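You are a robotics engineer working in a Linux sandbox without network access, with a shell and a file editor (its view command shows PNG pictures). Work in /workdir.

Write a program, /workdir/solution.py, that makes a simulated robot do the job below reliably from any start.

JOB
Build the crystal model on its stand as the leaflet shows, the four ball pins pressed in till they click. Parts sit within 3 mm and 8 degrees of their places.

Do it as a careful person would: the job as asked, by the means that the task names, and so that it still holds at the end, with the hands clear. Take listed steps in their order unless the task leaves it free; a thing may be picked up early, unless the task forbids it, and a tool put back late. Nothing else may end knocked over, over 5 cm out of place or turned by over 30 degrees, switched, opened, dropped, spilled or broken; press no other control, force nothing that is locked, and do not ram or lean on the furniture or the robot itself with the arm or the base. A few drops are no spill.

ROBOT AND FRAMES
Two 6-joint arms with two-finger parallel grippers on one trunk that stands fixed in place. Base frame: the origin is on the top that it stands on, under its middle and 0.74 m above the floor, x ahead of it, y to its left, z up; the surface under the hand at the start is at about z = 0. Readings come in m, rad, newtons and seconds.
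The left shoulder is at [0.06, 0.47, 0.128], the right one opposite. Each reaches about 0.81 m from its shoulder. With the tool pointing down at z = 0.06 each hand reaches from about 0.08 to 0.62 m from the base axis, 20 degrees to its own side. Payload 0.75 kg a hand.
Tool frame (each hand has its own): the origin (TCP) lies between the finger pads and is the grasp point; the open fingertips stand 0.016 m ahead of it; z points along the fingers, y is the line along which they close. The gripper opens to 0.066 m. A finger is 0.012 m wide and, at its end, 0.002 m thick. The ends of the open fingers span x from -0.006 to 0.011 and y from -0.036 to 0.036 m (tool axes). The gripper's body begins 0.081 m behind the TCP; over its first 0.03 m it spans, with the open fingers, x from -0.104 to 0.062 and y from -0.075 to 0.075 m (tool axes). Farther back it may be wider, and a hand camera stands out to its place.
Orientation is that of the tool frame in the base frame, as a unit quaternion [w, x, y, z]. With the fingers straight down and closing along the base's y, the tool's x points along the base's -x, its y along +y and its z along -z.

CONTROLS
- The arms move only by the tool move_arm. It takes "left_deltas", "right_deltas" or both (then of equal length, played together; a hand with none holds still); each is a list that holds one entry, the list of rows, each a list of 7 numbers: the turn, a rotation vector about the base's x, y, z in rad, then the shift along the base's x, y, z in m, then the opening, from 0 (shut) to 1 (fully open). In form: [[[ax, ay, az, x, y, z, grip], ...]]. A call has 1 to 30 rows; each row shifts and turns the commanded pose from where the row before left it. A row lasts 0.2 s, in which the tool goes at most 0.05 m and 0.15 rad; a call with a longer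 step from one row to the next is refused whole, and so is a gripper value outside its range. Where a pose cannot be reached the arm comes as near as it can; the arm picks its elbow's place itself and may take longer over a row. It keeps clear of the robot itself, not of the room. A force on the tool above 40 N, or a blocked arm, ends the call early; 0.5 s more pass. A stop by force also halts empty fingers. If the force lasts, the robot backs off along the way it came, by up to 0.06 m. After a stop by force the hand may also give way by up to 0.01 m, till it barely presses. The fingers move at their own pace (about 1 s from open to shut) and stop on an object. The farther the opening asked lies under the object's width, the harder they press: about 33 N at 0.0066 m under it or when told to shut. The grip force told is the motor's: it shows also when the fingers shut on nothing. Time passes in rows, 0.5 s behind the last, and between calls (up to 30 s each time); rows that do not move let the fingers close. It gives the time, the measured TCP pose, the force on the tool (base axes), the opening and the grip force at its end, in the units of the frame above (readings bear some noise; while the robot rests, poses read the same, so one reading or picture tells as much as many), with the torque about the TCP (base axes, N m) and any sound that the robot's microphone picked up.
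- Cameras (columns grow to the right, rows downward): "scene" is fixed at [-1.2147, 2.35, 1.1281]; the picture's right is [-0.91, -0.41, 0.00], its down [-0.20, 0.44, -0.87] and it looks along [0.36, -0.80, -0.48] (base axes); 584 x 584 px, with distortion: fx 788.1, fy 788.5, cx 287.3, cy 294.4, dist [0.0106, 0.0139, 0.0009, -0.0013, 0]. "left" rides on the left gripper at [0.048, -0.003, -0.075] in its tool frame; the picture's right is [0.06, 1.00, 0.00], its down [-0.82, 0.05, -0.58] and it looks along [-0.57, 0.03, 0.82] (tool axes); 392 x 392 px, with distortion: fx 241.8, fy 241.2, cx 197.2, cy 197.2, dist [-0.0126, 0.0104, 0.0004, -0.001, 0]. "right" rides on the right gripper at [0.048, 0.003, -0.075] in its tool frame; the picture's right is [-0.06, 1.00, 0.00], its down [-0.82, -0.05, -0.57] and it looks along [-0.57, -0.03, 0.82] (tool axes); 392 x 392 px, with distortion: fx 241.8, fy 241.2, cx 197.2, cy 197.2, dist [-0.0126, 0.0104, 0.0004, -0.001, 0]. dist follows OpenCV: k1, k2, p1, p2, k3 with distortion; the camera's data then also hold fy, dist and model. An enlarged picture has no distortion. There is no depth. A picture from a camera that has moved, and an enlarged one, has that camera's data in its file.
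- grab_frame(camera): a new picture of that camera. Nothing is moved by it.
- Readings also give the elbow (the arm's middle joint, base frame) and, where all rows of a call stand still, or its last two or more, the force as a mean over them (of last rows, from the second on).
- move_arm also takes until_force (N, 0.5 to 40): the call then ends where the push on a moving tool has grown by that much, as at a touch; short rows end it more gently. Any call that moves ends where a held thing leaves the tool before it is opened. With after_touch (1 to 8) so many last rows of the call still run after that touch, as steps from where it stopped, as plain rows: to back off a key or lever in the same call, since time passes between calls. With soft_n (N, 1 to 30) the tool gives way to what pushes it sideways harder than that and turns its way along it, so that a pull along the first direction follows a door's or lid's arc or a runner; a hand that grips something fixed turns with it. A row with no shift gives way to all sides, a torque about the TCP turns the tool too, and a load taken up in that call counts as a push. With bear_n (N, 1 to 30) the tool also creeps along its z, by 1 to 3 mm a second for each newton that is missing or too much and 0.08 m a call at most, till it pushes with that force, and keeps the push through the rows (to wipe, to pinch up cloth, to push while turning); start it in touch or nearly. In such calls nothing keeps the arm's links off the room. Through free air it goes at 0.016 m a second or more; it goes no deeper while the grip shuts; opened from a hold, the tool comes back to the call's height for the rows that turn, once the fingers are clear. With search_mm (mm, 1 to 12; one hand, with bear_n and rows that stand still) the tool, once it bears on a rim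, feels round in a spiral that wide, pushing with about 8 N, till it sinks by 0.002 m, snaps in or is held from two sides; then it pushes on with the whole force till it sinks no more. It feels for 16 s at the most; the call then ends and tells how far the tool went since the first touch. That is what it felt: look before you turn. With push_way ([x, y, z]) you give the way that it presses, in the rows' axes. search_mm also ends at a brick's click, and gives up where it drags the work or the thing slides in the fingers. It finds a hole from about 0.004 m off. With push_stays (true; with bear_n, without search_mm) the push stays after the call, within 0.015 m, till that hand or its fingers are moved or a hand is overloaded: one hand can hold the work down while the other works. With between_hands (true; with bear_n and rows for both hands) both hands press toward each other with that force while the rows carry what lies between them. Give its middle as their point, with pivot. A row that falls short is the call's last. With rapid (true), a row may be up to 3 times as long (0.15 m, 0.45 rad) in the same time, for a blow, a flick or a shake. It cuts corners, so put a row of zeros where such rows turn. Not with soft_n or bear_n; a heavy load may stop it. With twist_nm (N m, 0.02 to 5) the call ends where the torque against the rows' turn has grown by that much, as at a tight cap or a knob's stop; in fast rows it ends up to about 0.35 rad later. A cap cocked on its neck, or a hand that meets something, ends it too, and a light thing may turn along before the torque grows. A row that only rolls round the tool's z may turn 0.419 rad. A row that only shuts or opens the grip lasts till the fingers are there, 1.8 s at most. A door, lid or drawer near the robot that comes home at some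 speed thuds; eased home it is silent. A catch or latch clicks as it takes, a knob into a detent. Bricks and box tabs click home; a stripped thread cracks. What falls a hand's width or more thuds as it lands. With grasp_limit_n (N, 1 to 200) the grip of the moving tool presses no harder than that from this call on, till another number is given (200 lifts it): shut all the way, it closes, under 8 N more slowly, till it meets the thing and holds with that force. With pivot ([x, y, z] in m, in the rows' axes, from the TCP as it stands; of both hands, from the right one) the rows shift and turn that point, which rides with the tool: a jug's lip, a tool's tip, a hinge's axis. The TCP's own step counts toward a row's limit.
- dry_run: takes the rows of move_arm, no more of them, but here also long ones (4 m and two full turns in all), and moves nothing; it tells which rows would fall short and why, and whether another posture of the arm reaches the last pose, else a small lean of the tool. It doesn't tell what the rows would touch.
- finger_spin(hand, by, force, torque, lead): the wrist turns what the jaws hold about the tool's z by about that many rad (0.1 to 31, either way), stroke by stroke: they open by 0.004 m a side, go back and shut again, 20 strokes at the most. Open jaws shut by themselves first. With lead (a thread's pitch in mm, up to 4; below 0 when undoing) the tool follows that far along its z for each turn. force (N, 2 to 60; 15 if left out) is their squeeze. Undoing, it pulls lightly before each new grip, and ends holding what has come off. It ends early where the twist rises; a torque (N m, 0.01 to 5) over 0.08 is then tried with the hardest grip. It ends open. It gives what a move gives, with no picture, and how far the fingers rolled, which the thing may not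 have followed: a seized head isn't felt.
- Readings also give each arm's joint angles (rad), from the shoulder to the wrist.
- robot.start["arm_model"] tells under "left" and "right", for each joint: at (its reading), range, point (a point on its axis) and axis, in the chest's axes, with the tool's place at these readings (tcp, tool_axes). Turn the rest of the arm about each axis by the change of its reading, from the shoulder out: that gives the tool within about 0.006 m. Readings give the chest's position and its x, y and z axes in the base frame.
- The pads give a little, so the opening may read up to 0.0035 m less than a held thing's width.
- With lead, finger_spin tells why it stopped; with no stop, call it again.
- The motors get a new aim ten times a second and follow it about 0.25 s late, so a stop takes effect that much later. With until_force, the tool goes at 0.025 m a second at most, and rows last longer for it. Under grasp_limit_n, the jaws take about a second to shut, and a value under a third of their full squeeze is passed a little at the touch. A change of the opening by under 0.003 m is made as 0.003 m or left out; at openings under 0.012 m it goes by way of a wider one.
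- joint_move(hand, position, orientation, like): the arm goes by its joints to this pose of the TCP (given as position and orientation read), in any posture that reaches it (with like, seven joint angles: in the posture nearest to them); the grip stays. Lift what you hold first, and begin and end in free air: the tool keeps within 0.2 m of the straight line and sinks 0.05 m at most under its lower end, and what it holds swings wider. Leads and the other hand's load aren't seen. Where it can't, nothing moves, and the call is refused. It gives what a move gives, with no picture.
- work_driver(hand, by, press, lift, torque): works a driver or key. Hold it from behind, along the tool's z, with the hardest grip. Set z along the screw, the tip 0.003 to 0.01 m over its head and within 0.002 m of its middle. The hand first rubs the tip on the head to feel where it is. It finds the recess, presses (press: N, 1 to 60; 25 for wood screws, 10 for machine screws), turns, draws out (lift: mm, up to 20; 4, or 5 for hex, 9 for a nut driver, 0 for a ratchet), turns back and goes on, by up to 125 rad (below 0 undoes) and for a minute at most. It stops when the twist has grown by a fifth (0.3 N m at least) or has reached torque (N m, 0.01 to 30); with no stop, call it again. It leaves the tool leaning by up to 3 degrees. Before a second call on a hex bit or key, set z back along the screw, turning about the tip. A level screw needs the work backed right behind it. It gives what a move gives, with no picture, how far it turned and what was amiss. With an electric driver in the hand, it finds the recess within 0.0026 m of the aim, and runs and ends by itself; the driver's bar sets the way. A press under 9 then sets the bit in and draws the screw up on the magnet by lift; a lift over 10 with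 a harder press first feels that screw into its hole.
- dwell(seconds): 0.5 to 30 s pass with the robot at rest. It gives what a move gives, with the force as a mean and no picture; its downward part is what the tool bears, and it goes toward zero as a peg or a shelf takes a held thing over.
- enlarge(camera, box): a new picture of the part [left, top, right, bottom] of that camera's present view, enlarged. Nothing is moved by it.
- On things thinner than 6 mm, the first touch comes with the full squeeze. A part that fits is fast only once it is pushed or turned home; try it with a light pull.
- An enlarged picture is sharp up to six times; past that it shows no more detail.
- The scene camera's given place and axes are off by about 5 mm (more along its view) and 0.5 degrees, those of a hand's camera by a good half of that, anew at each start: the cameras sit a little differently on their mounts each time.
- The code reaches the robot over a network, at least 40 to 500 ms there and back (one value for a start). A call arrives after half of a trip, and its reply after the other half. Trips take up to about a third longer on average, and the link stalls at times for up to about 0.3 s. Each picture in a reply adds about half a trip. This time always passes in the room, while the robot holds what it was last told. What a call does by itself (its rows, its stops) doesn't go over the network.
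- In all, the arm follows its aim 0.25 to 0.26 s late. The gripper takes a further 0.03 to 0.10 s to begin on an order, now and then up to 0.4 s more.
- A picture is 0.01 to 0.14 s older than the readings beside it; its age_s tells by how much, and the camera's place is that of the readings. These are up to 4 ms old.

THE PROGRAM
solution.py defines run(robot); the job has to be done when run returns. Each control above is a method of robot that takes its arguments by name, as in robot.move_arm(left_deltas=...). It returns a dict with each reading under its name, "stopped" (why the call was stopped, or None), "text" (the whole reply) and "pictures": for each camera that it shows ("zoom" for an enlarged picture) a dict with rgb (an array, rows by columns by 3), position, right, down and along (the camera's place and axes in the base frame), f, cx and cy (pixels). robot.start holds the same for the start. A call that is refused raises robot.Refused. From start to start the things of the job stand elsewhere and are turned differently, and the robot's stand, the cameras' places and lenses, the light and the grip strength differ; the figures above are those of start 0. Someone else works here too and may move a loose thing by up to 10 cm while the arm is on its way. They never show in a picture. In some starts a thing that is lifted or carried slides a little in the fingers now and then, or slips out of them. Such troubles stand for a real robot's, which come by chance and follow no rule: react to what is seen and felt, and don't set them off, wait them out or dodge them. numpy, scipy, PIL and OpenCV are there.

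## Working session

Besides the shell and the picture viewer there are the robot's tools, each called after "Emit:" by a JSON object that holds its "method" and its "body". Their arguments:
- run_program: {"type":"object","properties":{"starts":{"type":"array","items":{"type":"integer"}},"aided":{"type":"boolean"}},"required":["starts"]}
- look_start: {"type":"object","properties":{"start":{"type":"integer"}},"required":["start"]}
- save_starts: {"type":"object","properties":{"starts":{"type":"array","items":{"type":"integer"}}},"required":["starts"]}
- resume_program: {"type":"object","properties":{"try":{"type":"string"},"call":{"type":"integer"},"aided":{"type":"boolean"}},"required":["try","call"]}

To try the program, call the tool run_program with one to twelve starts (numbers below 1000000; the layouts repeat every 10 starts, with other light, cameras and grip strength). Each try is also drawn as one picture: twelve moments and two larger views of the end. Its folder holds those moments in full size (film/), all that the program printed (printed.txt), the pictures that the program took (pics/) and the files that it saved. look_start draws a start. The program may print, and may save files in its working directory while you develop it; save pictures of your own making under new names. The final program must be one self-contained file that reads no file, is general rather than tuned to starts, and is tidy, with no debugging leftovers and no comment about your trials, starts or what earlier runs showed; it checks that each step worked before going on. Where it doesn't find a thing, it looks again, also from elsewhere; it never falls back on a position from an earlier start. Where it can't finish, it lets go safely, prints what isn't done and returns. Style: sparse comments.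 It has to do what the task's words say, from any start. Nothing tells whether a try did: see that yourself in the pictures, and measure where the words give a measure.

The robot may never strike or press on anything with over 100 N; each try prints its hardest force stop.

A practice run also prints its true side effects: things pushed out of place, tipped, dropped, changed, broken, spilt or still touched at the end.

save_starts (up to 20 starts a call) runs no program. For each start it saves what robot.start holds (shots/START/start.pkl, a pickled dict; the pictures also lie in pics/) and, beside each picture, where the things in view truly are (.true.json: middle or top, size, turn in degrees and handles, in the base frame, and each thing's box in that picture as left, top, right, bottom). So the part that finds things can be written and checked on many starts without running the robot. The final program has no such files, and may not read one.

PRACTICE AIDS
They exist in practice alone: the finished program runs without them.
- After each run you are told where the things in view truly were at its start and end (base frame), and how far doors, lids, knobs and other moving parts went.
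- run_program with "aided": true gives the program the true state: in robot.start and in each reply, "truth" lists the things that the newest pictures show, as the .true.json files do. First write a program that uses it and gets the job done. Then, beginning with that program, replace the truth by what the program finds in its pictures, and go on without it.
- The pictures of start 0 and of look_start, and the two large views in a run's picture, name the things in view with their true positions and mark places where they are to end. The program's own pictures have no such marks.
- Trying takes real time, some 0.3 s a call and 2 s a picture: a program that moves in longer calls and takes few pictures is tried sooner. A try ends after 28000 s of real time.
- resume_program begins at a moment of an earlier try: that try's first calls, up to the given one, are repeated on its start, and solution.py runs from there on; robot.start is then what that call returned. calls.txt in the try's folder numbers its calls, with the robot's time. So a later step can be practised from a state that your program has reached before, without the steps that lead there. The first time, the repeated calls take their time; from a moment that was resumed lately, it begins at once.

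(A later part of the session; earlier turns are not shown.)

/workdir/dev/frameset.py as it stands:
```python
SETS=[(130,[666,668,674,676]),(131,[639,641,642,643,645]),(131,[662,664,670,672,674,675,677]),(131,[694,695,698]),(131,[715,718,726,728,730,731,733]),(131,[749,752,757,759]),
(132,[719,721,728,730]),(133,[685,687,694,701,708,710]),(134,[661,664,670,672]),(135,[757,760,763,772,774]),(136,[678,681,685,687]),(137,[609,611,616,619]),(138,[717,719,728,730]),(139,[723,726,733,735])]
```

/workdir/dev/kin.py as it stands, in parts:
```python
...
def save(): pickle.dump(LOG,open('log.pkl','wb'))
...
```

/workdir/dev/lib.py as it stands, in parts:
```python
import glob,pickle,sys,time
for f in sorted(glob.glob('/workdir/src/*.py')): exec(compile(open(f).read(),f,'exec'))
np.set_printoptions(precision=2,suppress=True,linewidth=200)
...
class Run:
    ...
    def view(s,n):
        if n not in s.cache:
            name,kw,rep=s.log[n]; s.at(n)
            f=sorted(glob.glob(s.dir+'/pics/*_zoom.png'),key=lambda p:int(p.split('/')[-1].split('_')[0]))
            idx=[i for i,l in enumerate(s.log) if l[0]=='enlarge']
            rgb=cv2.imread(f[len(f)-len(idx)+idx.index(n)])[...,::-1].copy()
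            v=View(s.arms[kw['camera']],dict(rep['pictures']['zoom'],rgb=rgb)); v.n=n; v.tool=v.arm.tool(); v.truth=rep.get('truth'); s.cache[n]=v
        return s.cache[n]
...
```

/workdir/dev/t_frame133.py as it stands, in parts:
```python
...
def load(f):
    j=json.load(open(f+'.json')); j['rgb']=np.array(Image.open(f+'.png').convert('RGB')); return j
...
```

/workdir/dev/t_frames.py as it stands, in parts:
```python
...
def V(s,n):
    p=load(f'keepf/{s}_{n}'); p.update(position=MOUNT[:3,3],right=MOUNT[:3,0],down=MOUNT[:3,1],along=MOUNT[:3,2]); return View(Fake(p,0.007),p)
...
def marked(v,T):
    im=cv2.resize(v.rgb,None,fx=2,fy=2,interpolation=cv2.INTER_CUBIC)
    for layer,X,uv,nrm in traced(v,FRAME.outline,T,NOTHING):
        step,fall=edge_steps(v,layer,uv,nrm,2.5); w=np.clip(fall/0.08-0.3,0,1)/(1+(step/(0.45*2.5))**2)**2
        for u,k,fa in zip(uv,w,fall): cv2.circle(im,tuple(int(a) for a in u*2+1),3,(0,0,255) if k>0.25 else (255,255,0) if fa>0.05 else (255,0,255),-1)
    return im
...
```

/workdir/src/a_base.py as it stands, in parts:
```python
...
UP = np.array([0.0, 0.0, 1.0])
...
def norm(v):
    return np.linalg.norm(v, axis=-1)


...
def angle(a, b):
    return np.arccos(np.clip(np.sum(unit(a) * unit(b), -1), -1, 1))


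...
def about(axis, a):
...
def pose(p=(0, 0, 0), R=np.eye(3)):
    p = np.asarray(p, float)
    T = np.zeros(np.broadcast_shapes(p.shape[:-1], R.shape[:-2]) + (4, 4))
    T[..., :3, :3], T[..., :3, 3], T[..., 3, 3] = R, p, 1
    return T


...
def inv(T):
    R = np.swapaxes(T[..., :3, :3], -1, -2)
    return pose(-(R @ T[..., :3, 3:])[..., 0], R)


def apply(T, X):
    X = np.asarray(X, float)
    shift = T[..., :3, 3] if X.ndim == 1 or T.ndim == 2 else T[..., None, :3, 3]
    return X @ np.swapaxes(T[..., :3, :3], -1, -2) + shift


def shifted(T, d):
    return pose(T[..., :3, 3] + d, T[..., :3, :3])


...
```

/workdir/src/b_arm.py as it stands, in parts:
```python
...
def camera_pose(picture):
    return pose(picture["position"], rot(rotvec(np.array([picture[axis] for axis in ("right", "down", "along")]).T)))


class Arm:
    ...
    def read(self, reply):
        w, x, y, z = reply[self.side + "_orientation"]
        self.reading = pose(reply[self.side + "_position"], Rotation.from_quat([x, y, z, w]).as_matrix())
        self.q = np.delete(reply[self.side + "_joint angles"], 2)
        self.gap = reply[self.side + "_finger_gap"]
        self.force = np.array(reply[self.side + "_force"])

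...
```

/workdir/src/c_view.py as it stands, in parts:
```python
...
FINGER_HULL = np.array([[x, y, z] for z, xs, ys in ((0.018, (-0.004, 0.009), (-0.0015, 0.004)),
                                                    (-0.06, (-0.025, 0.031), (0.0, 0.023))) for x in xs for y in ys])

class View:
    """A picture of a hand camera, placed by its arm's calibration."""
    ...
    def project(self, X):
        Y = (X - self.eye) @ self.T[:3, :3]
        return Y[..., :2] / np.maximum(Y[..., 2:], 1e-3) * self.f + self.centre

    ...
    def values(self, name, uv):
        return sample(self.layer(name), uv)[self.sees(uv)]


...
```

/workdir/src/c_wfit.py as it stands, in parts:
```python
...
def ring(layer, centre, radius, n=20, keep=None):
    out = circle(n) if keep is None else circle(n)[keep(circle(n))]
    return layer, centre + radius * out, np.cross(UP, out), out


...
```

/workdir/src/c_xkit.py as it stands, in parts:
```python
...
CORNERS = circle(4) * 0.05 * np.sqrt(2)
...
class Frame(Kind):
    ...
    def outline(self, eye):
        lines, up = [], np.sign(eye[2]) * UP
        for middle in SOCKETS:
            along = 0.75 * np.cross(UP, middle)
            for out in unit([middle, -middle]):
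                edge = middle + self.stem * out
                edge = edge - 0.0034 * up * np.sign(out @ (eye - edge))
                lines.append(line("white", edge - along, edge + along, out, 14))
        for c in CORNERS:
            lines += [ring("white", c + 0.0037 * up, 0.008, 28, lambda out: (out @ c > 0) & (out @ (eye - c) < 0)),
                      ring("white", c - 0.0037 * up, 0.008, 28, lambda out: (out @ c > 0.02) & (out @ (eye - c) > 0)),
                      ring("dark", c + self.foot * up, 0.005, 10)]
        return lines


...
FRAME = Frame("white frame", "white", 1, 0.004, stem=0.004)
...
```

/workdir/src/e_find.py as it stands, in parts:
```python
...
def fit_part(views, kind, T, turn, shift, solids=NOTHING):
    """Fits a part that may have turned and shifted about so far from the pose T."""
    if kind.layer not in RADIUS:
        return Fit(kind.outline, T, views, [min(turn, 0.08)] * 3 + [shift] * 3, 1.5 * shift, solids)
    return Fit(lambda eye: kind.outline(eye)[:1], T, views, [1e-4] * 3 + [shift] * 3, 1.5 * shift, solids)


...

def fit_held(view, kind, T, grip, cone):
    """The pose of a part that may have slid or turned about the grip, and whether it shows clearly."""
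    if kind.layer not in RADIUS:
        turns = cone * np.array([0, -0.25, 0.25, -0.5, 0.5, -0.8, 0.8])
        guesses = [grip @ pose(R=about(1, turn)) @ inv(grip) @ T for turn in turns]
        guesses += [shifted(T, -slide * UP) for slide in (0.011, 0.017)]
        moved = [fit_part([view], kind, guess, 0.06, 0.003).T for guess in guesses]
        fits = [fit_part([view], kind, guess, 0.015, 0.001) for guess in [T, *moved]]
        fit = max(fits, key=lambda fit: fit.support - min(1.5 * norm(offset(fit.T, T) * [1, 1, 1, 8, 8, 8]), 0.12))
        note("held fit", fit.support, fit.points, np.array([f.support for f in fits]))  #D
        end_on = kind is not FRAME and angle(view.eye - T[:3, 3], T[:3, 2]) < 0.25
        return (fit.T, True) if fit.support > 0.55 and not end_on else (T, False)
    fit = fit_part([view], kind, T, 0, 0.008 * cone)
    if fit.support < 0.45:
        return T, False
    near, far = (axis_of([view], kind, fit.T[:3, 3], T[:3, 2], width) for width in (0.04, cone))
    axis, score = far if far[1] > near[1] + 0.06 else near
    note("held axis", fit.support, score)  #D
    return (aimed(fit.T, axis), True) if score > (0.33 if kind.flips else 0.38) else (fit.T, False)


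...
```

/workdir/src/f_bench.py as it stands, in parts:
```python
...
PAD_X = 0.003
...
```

View /tmp/a.png

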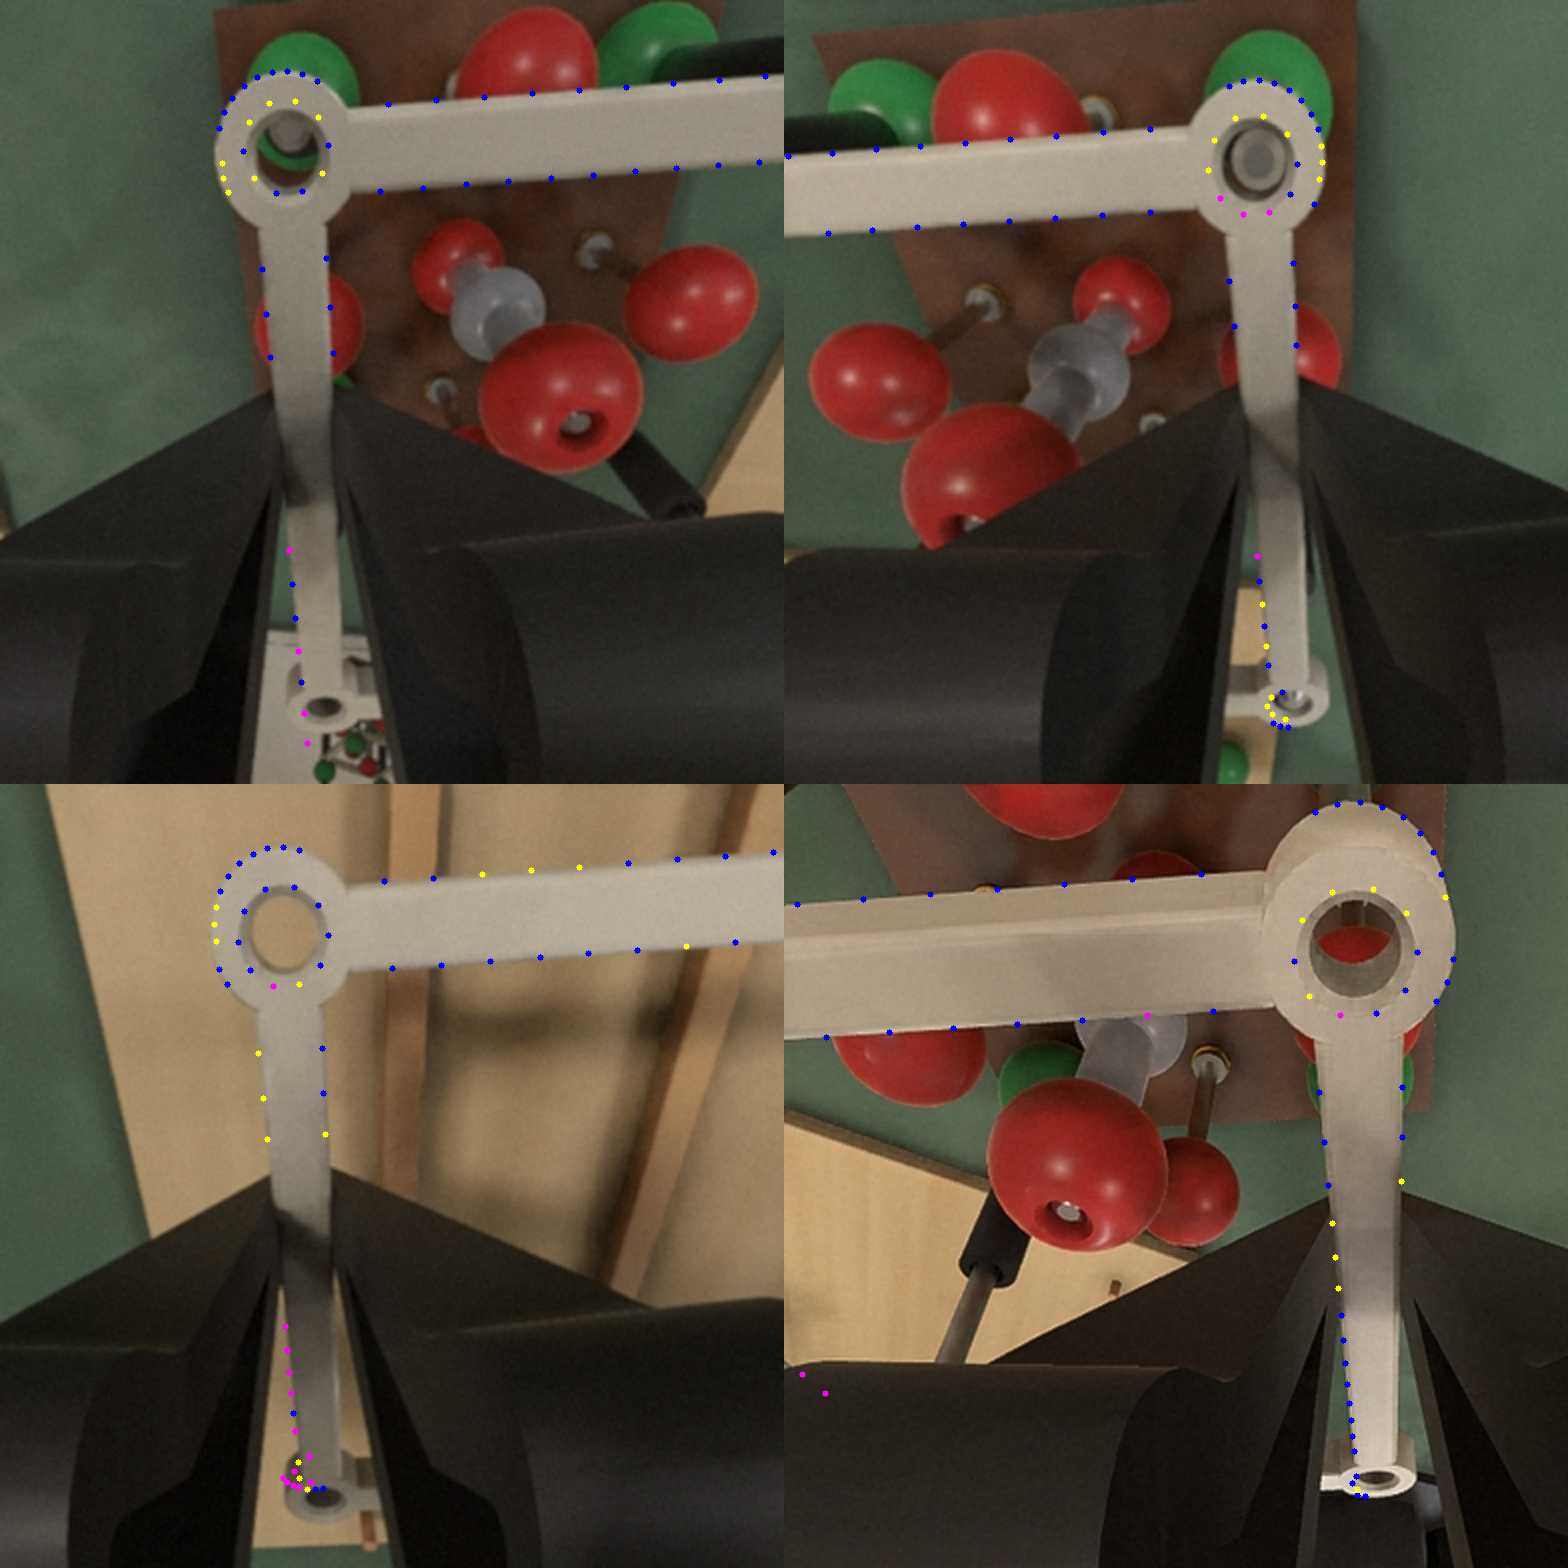

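```bash
cd /workdir && cat > dev/t_frames2.py <<'EOF'
from t_frames import *
from scipy.optimize import least_squares
H=pickle.load(open('keepf/holds.pkl','rb'))
H[1]=H[5].copy()
base=S.Frame.outline
def make(r,z,n=12):
    def outline(self,eye):
        up=np.sign(eye[2])*UP
        return [l for l in base(self,eye) if l[0]!='dark']+[ring('dark',c+z*up,r,n) for c in CORNERS]
    return outline
def hull(y): return np.array([[x, y, z] for z, xs, ys in ((0.018, (-0.004, 0.009), (-0.0015, 0.004)),(-0.06, (-0.025, 0.031), (y, 0.023))) for x in xs for y in ys])
def job(a):
    r,z=a; S.Frame.outline=make(r,z); S.FINGER_HULL=hull(0.003); tot=[]
    for (s,ns),T in zip(SETS,H):
        f=fit_part([V(s,ns[1])],FRAME,T,0.06,0.002); f=fit_part([V(s,ns[1])],FRAME,f.T,0.03,0.001); tot.append([f.hits.get('dark',0),f.hits['white'],f.points])
    return a,np.mean(tot,0)
if __name__=='__main__':
    with Pool(2) as p:
        for a,t in p.map(job,[(r,z) for r in (0.0038,0.004,0.0042,0.0044,0.005) for z in (0.002,0.003,0.004)]): print(a,t)
    S.Frame.outline=make(0.0041,0.003); S.FINGER_HULL=hull(0.003); ims=[]
    for (s,ns),T in list(zip(SETS,H))[:12]:
        v=V(s,ns[1]); f=fit_part([v],FRAME,fit_part([v],FRAME,T,0.06,0.002).T,0.03,0.001); im=marked(v,f.T)
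        cv2.drawContours(im,[c*2 for c in cv2.findContours(v.free,cv2.RETR_LIST,cv2.CHAIN_APPROX_SIMPLE)[0]],-1,(0,255,0),1)
        u=int(v.project(np.array([0,0,0.01]))[0]*2); ims.append(im[:,u-140:u+140])
    Image.fromarray(np.vstack([np.hstack(ims[:6]),np.hstack(ims[6:])])).save('/tmp/a.png')
EOF
cd dev && cd .. && OMP_NUM_THREADS=1 PYTHONPATH=dev python dev/t_frames2.py
```

```text
Traceback (most recent call last):
  File "/workdir/dev/t_frames2.py", line 1, in <module>
    from t_frames import *
  File "/workdir/dev/t_frames.py", line 2, in <module>
    from t_frame133 import *
  File "/workdir/dev/t_frame133.py", line 2, in <module>
    from solution import *
  File "/workdir/solution.py", line 12, in <module>
    import cv2
ModuleNotFoundError: No module named 'cv2'
```

View /tmp/a.png

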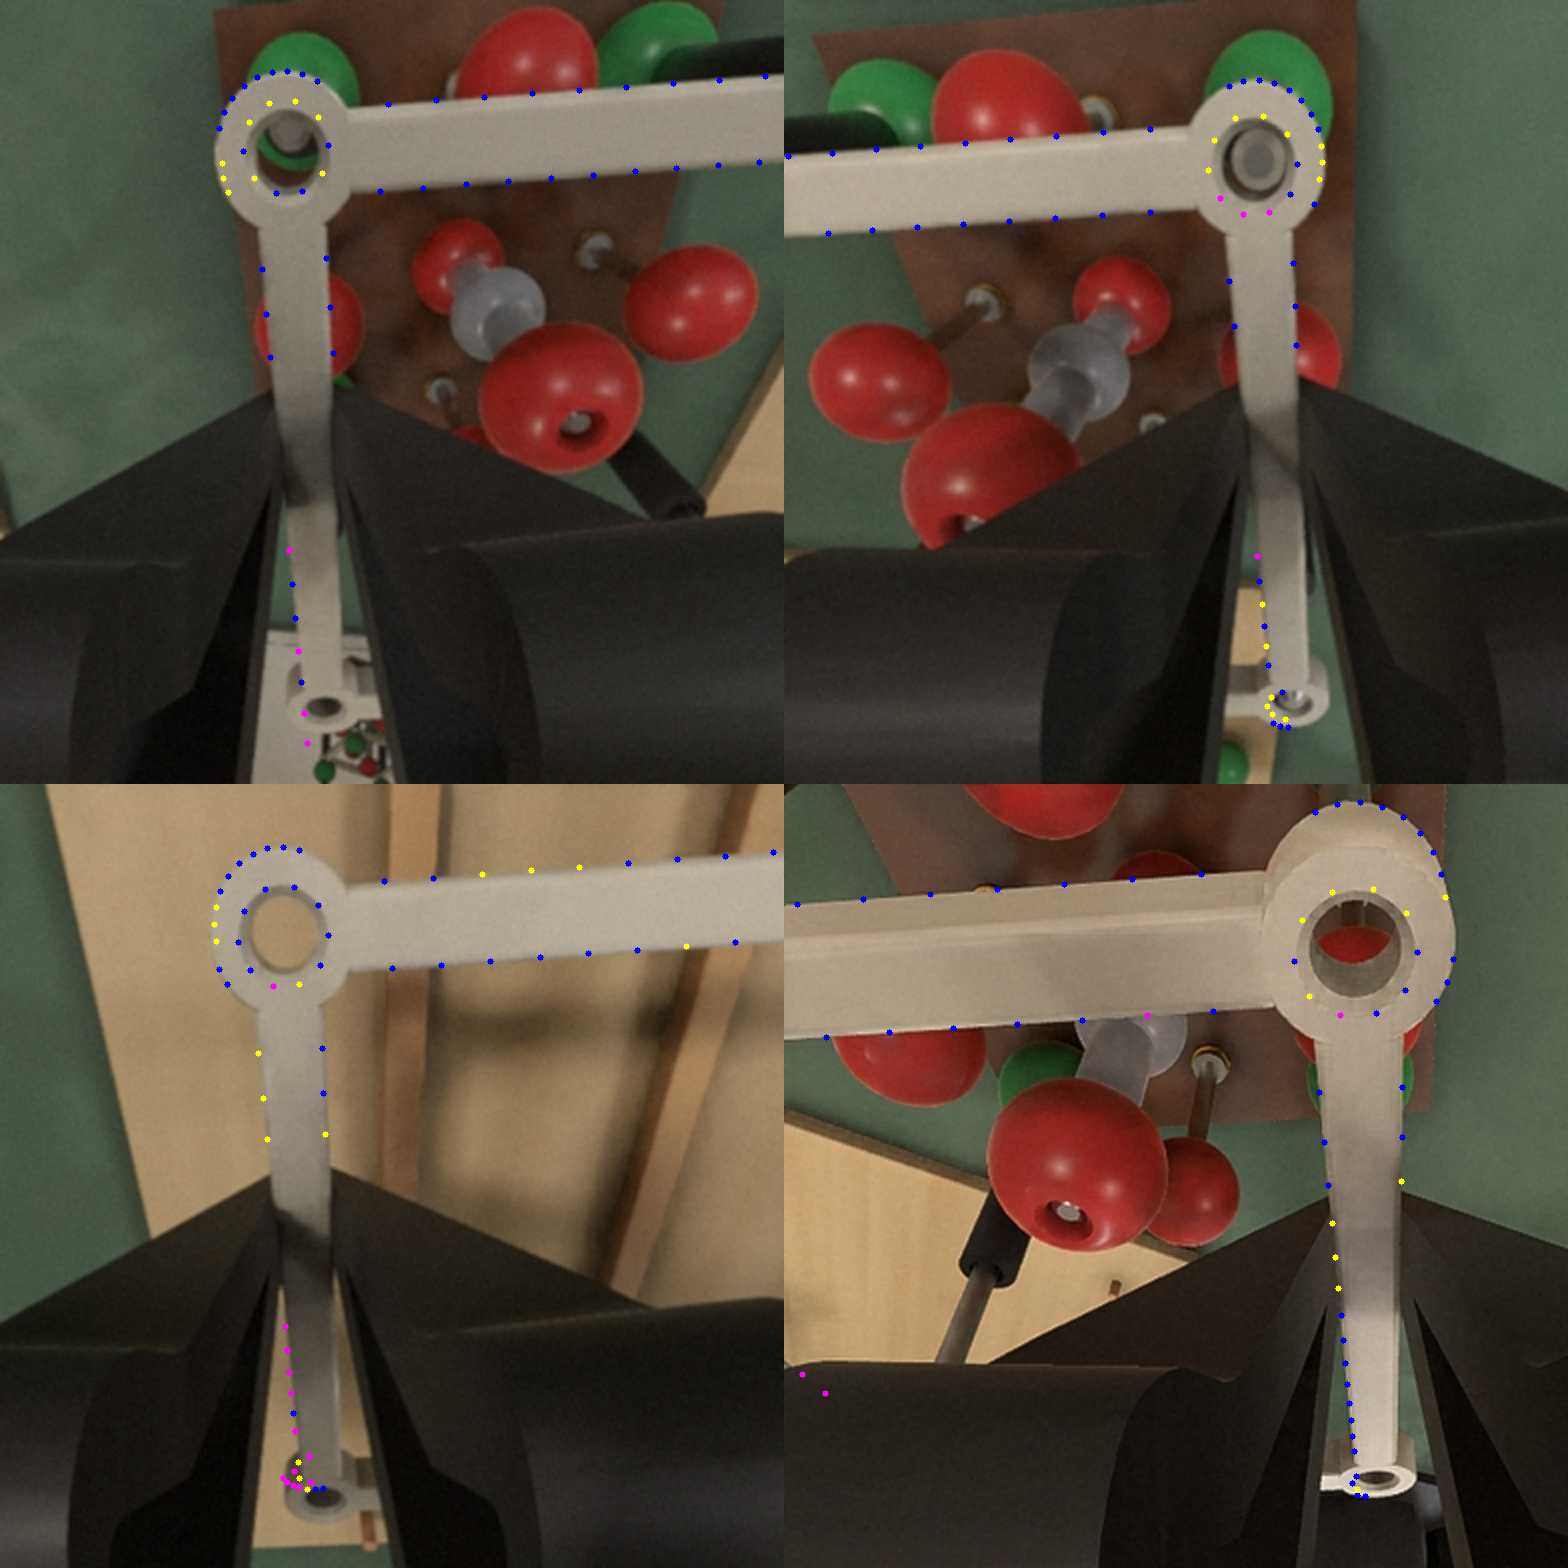

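```bash
cd /workdir && rm /tmp/a.png; OMP_NUM_THREADS=1 python dev/t_frames2.py
```

```text
(0.0038, 0.002) [13.  40.2 74.2]
(0.0038, 0.003) [16.3 41.9 74. ]
(0.0038, 0.004) [12.7 39.2 73.9]
(0.004, 0.002) [ 9.  41.4 73.7]
(0.004, 0.003) [ 9.9 41.6 73.7]
(0.004, 0.004) [ 6.3 40.6 73.7]
(0.0042, 0.002) [ 6.7 41.7 73.4]
(0.0042, 0.003) [ 5.7 41.4 73.6]
(0.0042, 0.004) [ 5.  41.6 73.8]
(0.0044, 0.002) [ 6.  41.5 73.2]
(0.0044, 0.003) [ 4.2 41.2 73.2]
(0.0044, 0.004) [ 5.6 41.6 73.4]
(0.005, 0.002) [ 5.5 41.9 73.1]
(0.005, 0.003) [ 3.  41.9 73.3]
(0.005, 0.004) [ 7.2 41.9 73.1]
```

View /tmp/a.png

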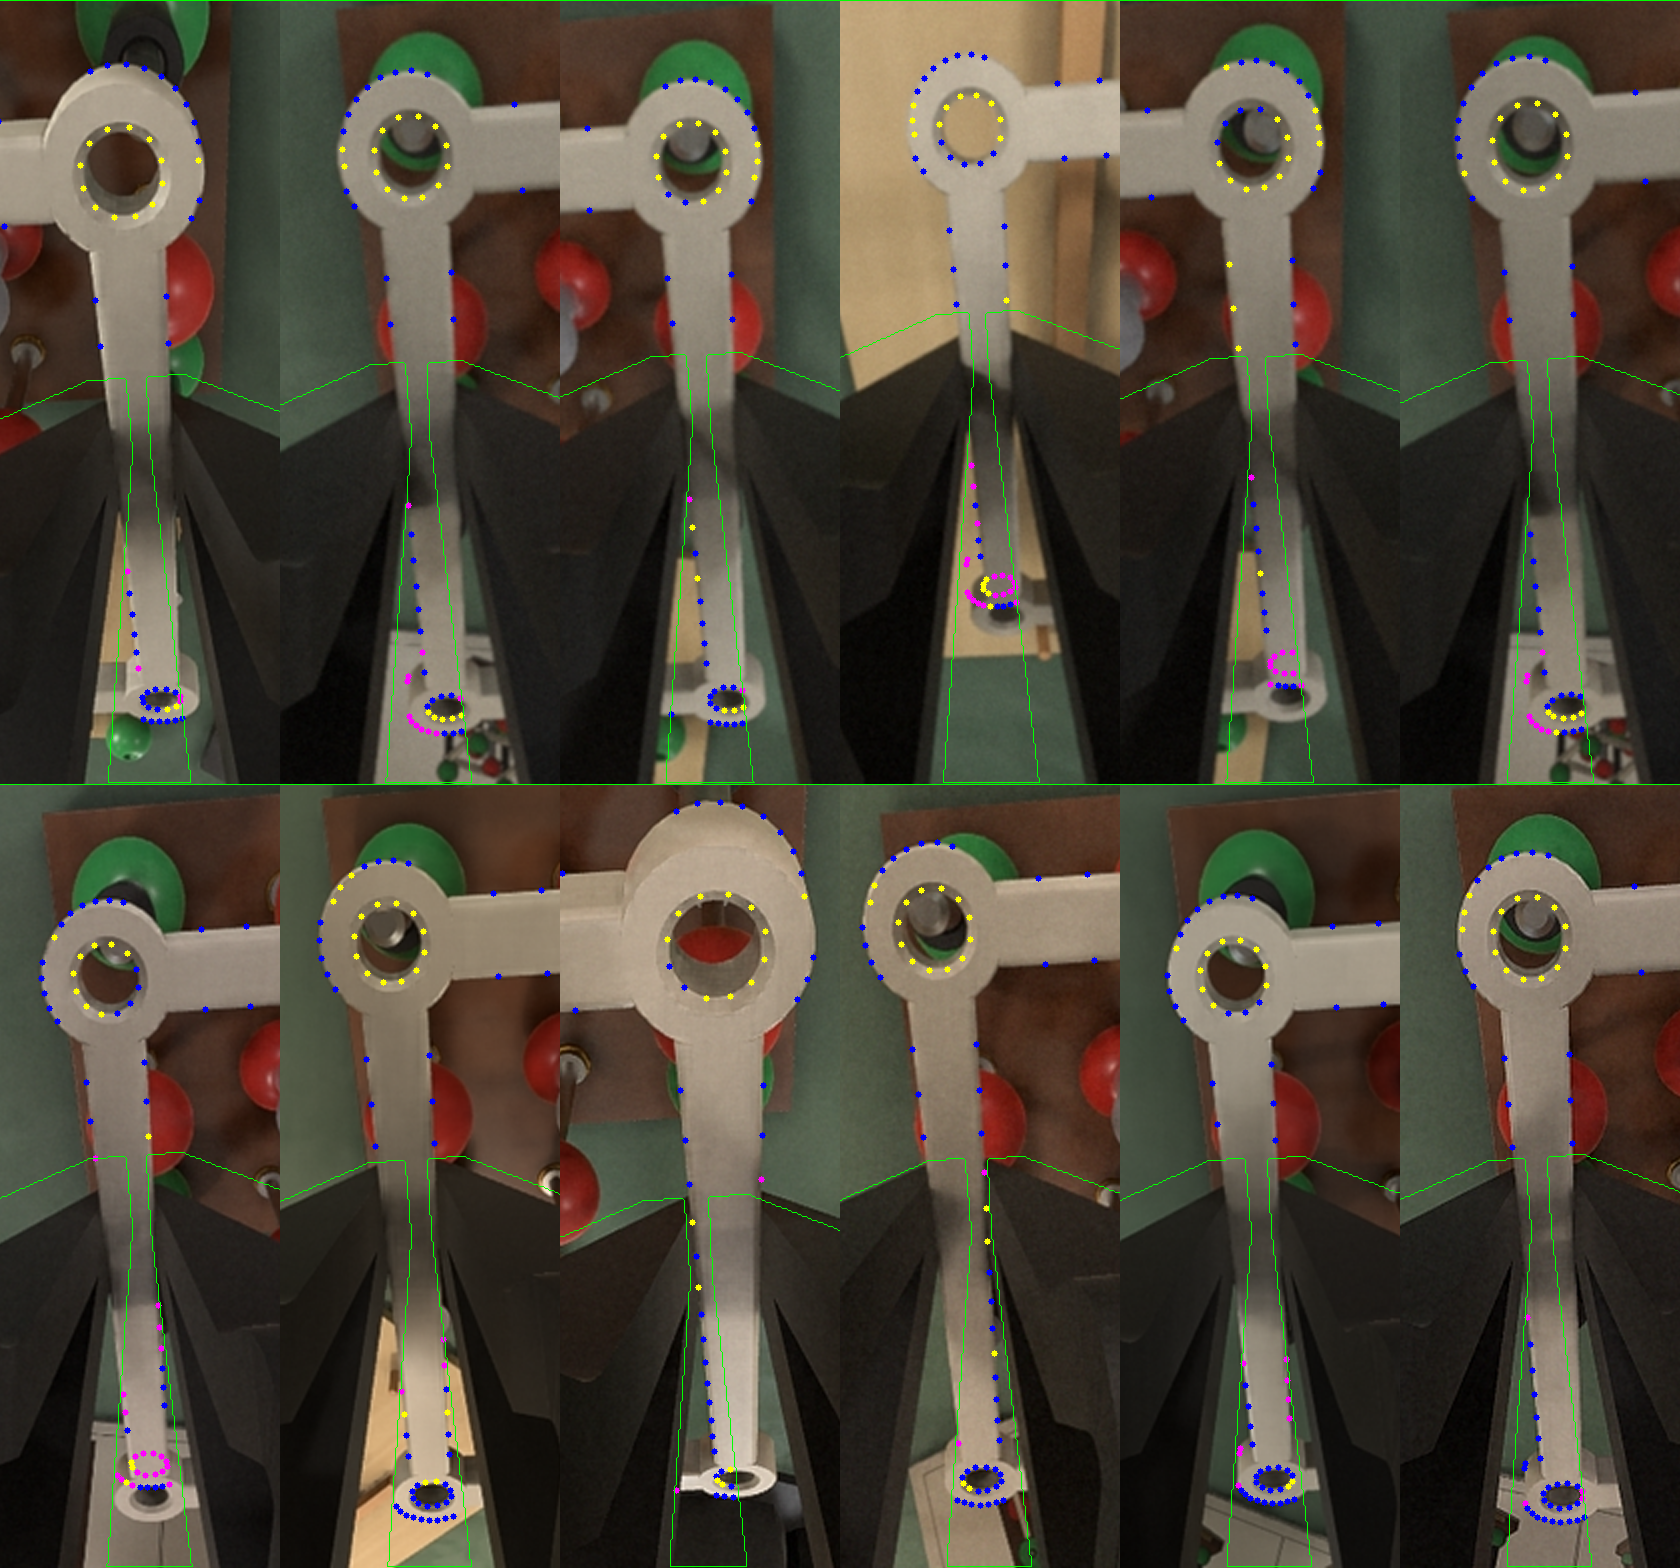

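```bash
cd /workdir && cat > dev/t_frames3.py <<'EOF'
from t_frames2 import *
GRIP=pose([PAD_X,0,0.006])
def scan(vs,T,cone=0.45):
    near=pose(min(apply(T,CORNERS),key=lambda X:norm(X-vs[0].eye)))
    fits=[fit_part(vs,FRAME,near@pose(R=about(1,t))@inv(near)@T,0.03,0.001) for t in np.arange(-cone,cone,0.02)]
    fits=[fit_part(vs,FRAME,f.T,0.06,0.001) for f in sorted(fits,key=lambda f:-sum(f.hits.values()))[:4]]
    return max(fits,key=lambda f:sum(f.hits.values()))
def one(i):
    s,ns=SETS[i]; return scan([V(s,n) for n in ns[:2 if s==133 else 3]],H[i],0.15).T
if __name__=='__main__':
    S.Frame.outline=make(0.0037,0.0028); S.FINGER_HULL=hull(0.004)
    for _ in range(2):
        with Pool(2) as p: H[:]=p.map(one,range(len(SETS)))
    for (s,ns),T in zip(SETS,H):
        print(s,ns[0],T[:3,3]*1000,np.degrees(T[:2,2]),[round(fit_part([V(s,n)],FRAME,T,0.015,0.001).support,2) for n in ns])
    pickle.dump(H,open('keepf/holds2.pkl','wb'))
    with Pool(2) as p:
        for a,t in p.map(job,[(r,z) for r in (0.0035,0.0036,0.0037,0.0038) for z in (0.0024,0.0028,0.0032)]): print(a,t)
    ims=[]
    for (s,ns),T in list(zip(SETS,H)):
        v=V(s,ns[1]); im=marked(v,T)
        cv2.drawContours(im,[c*2 for c in cv2.findContours(v.free,cv2.RETR_LIST,cv2.CHAIN_APPROX_SIMPLE)[0]],-1,(0,255,0),1)
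        u=int(v.project(np.array([0,0,0.01]))[0]*2); ims.append(im[:,u-110:u+110])
    Image.fromarray(np.vstack([np.hstack(ims[:7]),np.hstack(ims[7:])])).save('/tmp/a.png')
EOF
rm /tmp/a.png; OMP_NUM_THREADS=1 python dev/t_frames3.py
```

```text
130 666 [ -8.4 -49.4   5.7] [-8.9 -1. ] [0.82, 0.91, 0.9, 0.69]
131 639 [-9.1 51.5  5.7] [-0.1  1.4] [0.74, 0.78, 0.76, 0.71, 0.72]
131 662 [-10.7 -48.4   4.7] [-0.  -1.3] [0.67, 0.86, 0.82, 0.79, 0.83, 0.82, 0.68]
131 694 [-8.3 51.3  5.3] [-0.4  2.9] [0.58, 0.66, 0.68]
131 715 [ -8.9 -48.2   3.4] [-0.6  0.1] [0.66, 0.83, 0.85, 0.76, 0.82, 0.85, 0.67]
131 749 [-8.  51.2  5.1] [-0.7  3.7] [0.68, 0.8, 0.75, 0.7]
132 719 [-13.4  48.2  10.9] [0.1 0.5] [0.74, 0.87, 0.88, 0.58]
133 685 [-9.6 48.6 10.9] [-0.2  1. ] [0.7, 0.87, 0.71, 0.41, 0.34, 0.34]
134 661 [ -3.6 -46.1   8.6] [-19.   -0.6] [0.71, 0.85, 0.87, 0.75]
135 757 [-8.1 46.9 12.2] [-2.   1.8] [0.43, 0.84, 0.83, 0.82, 0.88]
136 678 [-13.1  48.9  14.8] [-2.9  1. ] [0.5, 0.93, 0.94, 0.73]
137 609 [-9.  51.1  8.5] [-0.6  1. ] [0.73, 0.89, 0.91, 0.71]
138 717 [ -4.8 -48.5   8.9] [-19.1  -0.6] [0.81, 0.85, 0.9, 0.85]
139 723 [ -7.8 -52.1   5.8] [-0.9 -0.3] [0.72, 0.83, 0.85, 0.8]
(0.0035, 0.0024) [17.  41.4 73.6]
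(0.0035, 0.0028) [18.  41.7 73.9]
(0.0035, 0.0032) [18.4 42.  74. ]
(0.0036, 0.0024) [18.6 41.4 73.4]
(0.0036, 0.0028) [19.7 41.7 73.6]
(0.0036, 0.0032) [19.9 42.1 73.9]
(0.0037, 0.0024) [18.1 41.4 73.6]
(0.0037, 0.0028) [19.5 42.3 73.6]
(0.0037, 0.0032) [19.2 42.6 73.9]
(0.0038, 0.0024) [15.3 41.9 73.5]
(0.0038, 0.0028) [17.6 42.3 73.6]
(0.0038, 0.0032) [17.4 42.5 73.6]
```

View /tmp/a.png

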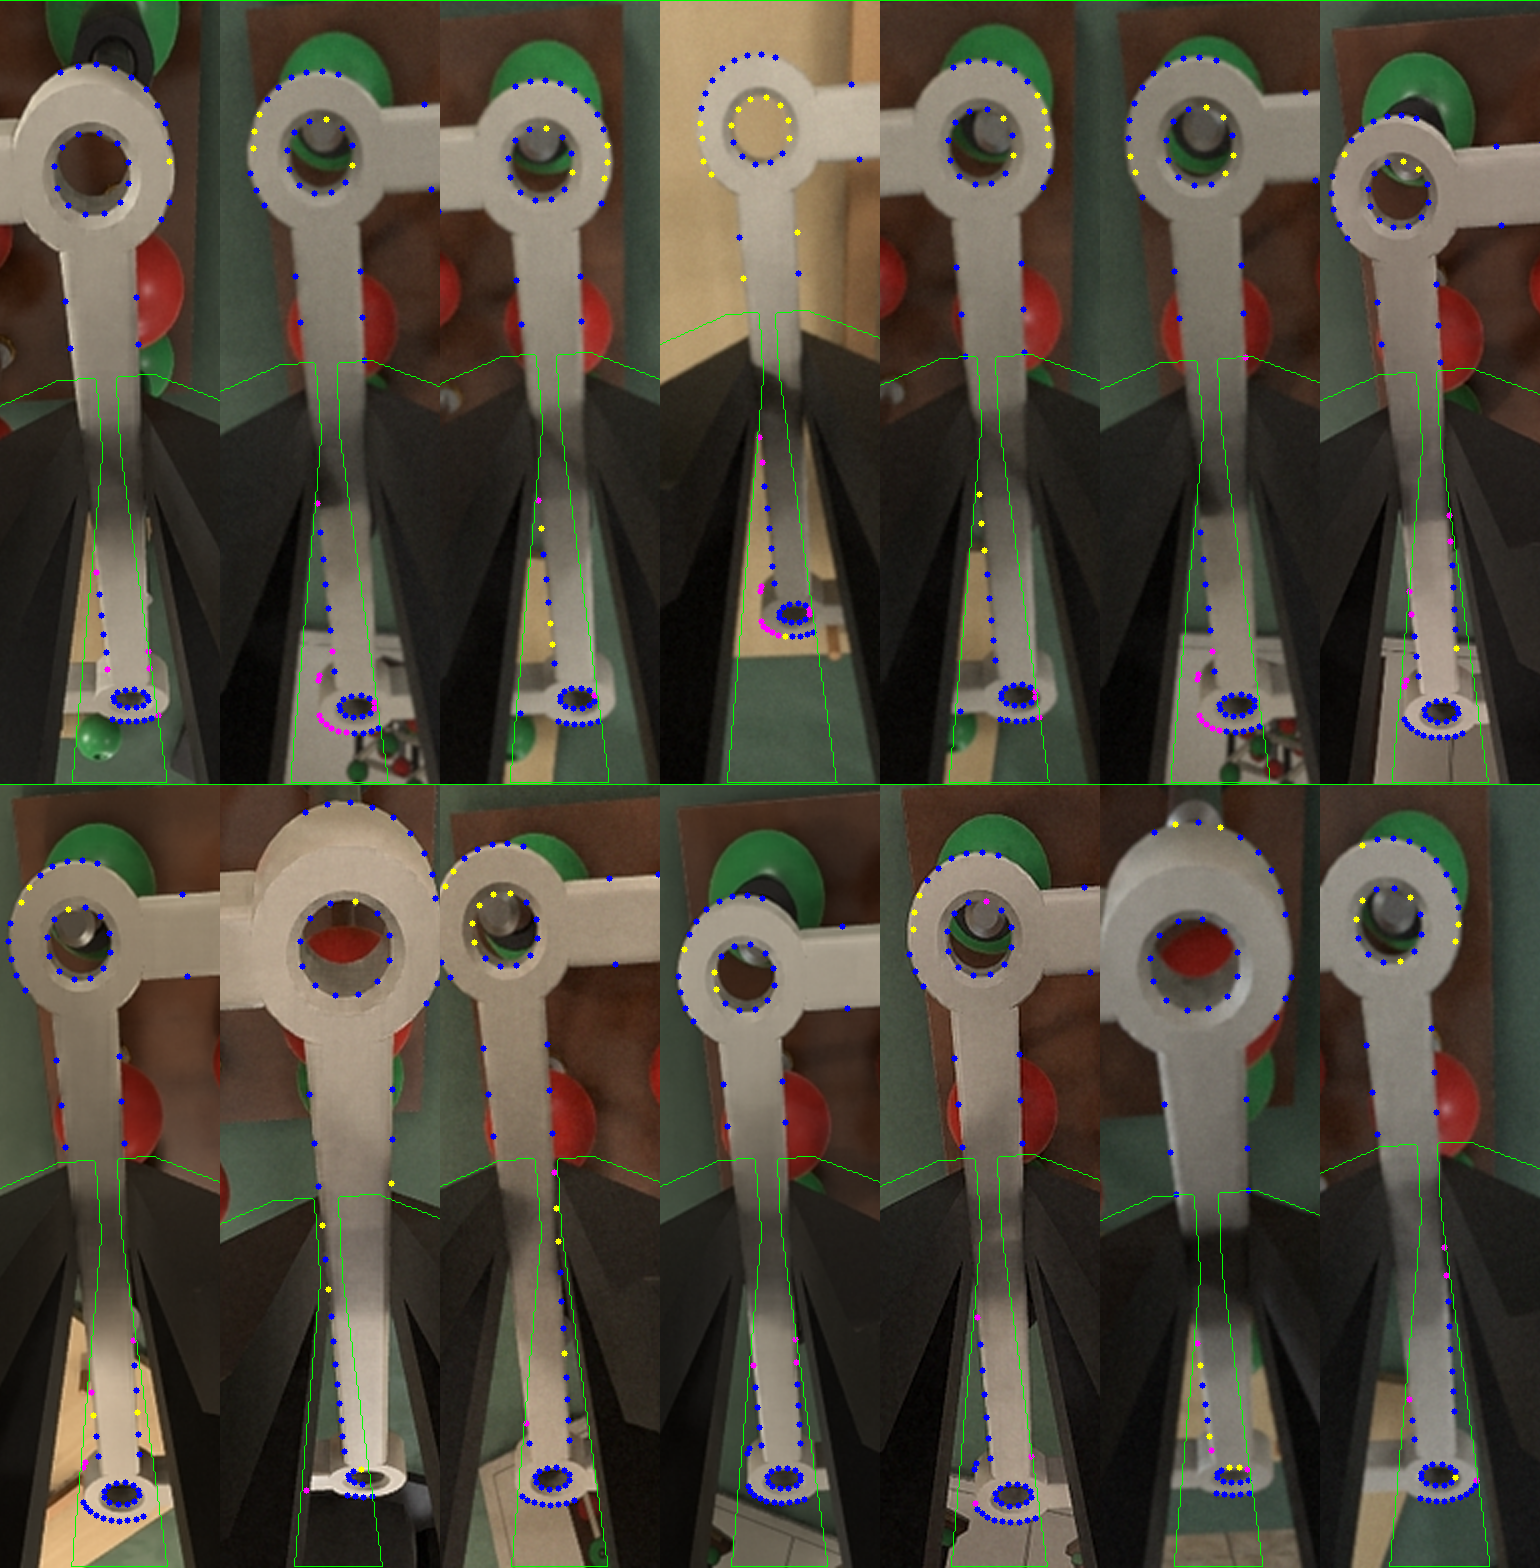

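```bash
cd /workdir && cp -r src src_027 && python - <<'EOF'
import glob
def rep(a,b):
    hits=[p for p in glob.glob('src/*.py') if a in open(p).read()]
    assert len(hits)==1,(a,hits); s=open(hits[0]).read(); assert s.count(a)==1; open(hits[0],'w').write(s.replace(a,b))
rep('ring("dark", c + self.foot * up, 0.005, 10)]','ring("dark", c + 0.003 * up, 0.0036, 12)]')
rep('''(-0.06, (-0.025, 0.031), (0.0, 0.023))) for x in xs for y in ys])''','''(-0.06, (-0.025, 0.031), (0.004, 0.023))) for x in xs for y in ys])''')
rep('''def fit_held(view, kind, T, grip, cone):
''','''def tipped(T, pivot, turns):
    return list(pivot @ pose(R=about(1, turns)) @ inv(pivot) @ T)


def fit_held(view, kind, T, grip, cone):
''')
rep('''        turns = cone * np.array([0, -0.25, 0.25, -0.5, 0.5, -0.8, 0.8])
        guesses = [grip @ pose(R=about(1, turn)) @ inv(grip) @ T for turn in turns]
        guesses += [shifted(T, -slide * UP) for slide in (0.011, 0.017)]
        moved = [fit_part([view], kind, guess, 0.06, 0.003).T for guess in guesses]
        fits = [fit_part([view], kind, guess, 0.015, 0.001) for guess in [T, *moved]]
''','''        guesses = tipped(T, grip, cone * np.array([0, -0.25, 0.25, -0.5, 0.5, -0.8, 0.8]))
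        guesses += [shifted(T, -slide * UP) for slide in ((0.004, 0.008) if kind is FRAME else (0.011, 0.017))]
        moved = [fit_part([view], kind, guess, 0.06, 0.003) for guess in guesses]
        guesses = [T] + [fit.T for fit in moved]
        if kind is FRAME:  # a tilt about its nearest eye shows only at the far one
            likely = max(moved, key=lambda fit: fit.support).T
            eye = min(apply(likely, CORNERS), key=lambda X: norm(X - view.eye))
            guesses += tipped(likely, pose(eye, grip[:3, :3]), np.linspace(-0.45, 0.45, 31))
        fits = [fit_part([view], kind, guess, 0.015, 0.001) for guess in guesses]
''')
EOF
cat src/*.py | grep -v '#D$' > dev/cand.py
cat > dev/t_frames4.py <<'EOF'
import sys,json,pickle,importlib,time; sys.path[:0]=['/workdir/dev']
import numpy as np
from PIL import Image
from frameset import SETS
from multiprocessing import Pool
H=pickle.load(open('keepf/holds2.pkl','rb'))
def case(a):
    name,i,n,slide,turn=a; M=importlib.import_module(name)
    MOUNT=M.camera_pose(dict(position=[0.048,0.003,-0.075],right=[-0.06,1,0],down=[-0.82,-0.05,-0.57],along=[-0.57,-0.03,0.82]))
    W=M.inv(H[i]); cam=W@MOUNT
    class A:
        q,gap,cast=None,0.007,(0,0)
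        def camera_at(s,q,r): return r
        def tool_at(s,q): return W
    f=f'keepf/{SETS[i][0]}_{n}'; p=json.load(open(f+'.json')); p['rgb']=np.array(Image.open(f+'.png').convert('RGB'))
    p.update(position=cam[:3,3],right=cam[:3,0],down=cam[:3,1],along=cam[:3,2]); v=M.View(A(),p)
    grip=W@M.pose([M.PAD_X,0,0.006])
    prior=M.shifted(grip@M.pose(R=M.about(1,np.radians(turn)))@M.inv(grip),slide*1e-3*M.UP)
    t=time.process_time(); T,clear=M.fit_held(v,M.FRAME,prior,grip,0.45)
    return clear,np.degrees(M.angle(T[:3,2],M.UP)),M.norm((M.apply(T,M.CORNERS)-M.CORNERS)[:,:2]).max()*1000,time.process_time()-t
if __name__=='__main__':
    for slide,turn in ((0,0),(2.5,0),(4.5,0),(7,0),(3,8),(3,-8),(0,17),(0,-17)):
        for name in sys.argv[1:]:
            cs=[(name,i,n,slide,turn) for i,(s,ns) in enumerate(SETS) for n in ns[:2]]
            with Pool(2) as p: r=np.array(p.map(case,cs))
            c=r[:,0]>0
            print(f'slide {slide} turn {turn} {name}: unclear {np.sum(~c)}/{len(r)}, tilt>3.5deg {np.sum(r[c,1]>3.5)}, >8deg {np.sum(r[c,1]>8)}, median tilt {np.median(r[c,1]):.1f}, max aside {r[c,2].max():.1f} mm, cpu {r[:,3].mean():.1f}',[(SETS[k[1]][0],k[2],round(x[1])) for k,x in zip(cs,r) if x[0] and x[1]>3.5] if name=='cand' else '',flush=True)
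EOF
OMP_NUM_THREADS=1 python dev/t_frames4.py final_027 cand
```

```text
slide 0 turn 0 final_027: unclear 1/28, tilt>3.5deg 1, >8deg 1, median tilt 0.3, max aside 5.0 mm, cpu 0.8 
slide 0 turn 0 cand: unclear 0/28, tilt>3.5deg 1, >8deg 0, median tilt 0.1, max aside 0.4 mm, cpu 2.2 [(135, 757, 4)]
slide 2.5 turn 0 final_027: unclear 0/28, tilt>3.5deg 2, >8deg 1, median tilt 0.8, max aside 5.1 mm, cpu 0.8 
slide 2.5 turn 0 cand: unclear 0/28, tilt>3.5deg 1, >8deg 0, median tilt 0.6, max aside 0.4 mm, cpu 2.2 [(135, 757, 4)]
slide 4.5 turn 0 final_027: unclear 0/28, tilt>3.5deg 4, >8deg 4, median tilt 0.9, max aside 5.2 mm, cpu 0.8 
slide 4.5 turn 0 cand: unclear 0/28, tilt>3.5deg 0, >8deg 0, median tilt 0.4, max aside 0.4 mm, cpu 2.2 []
slide 7 turn 0 final_027: unclear 0/28, tilt>3.5deg 6, >8deg 6, median tilt 2.0, max aside 5.4 mm, cpu 0.8 
slide 7 turn 0 cand: unclear 0/28, tilt>3.5deg 0, >8deg 0, median tilt 0.5, max aside 0.4 mm, cpu 2.2 []
slide 3 turn 8 final_027: unclear 0/28, tilt>3.5deg 4, >8deg 2, median tilt 1.4, max aside 2.1 mm, cpu 0.8 
slide 3 turn 8 cand: unclear 0/28, tilt>3.5deg 0, >8deg 0, median tilt 0.5, max aside 0.4 mm, cpu 2.2 []
slide 3 turn -8 final_027: unclear 0/28, tilt>3.5deg 9, >8deg 7, median tilt 1.5, max aside 8.3 mm, cpu 0.8 
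slide 3 turn -8 cand: unclear 1/28, tilt>3.5deg 0, >8deg 0, median tilt 0.4, max aside 0.4 mm, cpu 2.1 []
slide 0 turn 17 final_027: unclear 0/28, tilt>3.5deg 3, >8deg 0, median tilt 1.5, max aside 1.2 mm, cpu 0.9 
slide 0 turn 17 cand: unclear 0/28, tilt>3.5deg 0, >8deg 0, median tilt 0.4, max aside 0.4 mm, cpu 2.3 []
slide 0 turn -17 final_027: unclear 0/28, tilt>3.5deg 9, >8deg 9, median tilt 1.9, max aside 4.5 mm, cpu 0.8 
slide 0 turn -17 cand: unclear 0/28, tilt>3.5deg 1, >8deg 1, median tilt 0.4, max aside 4.2 mm, cpu 2.2 [(131, 641, 18)]
```

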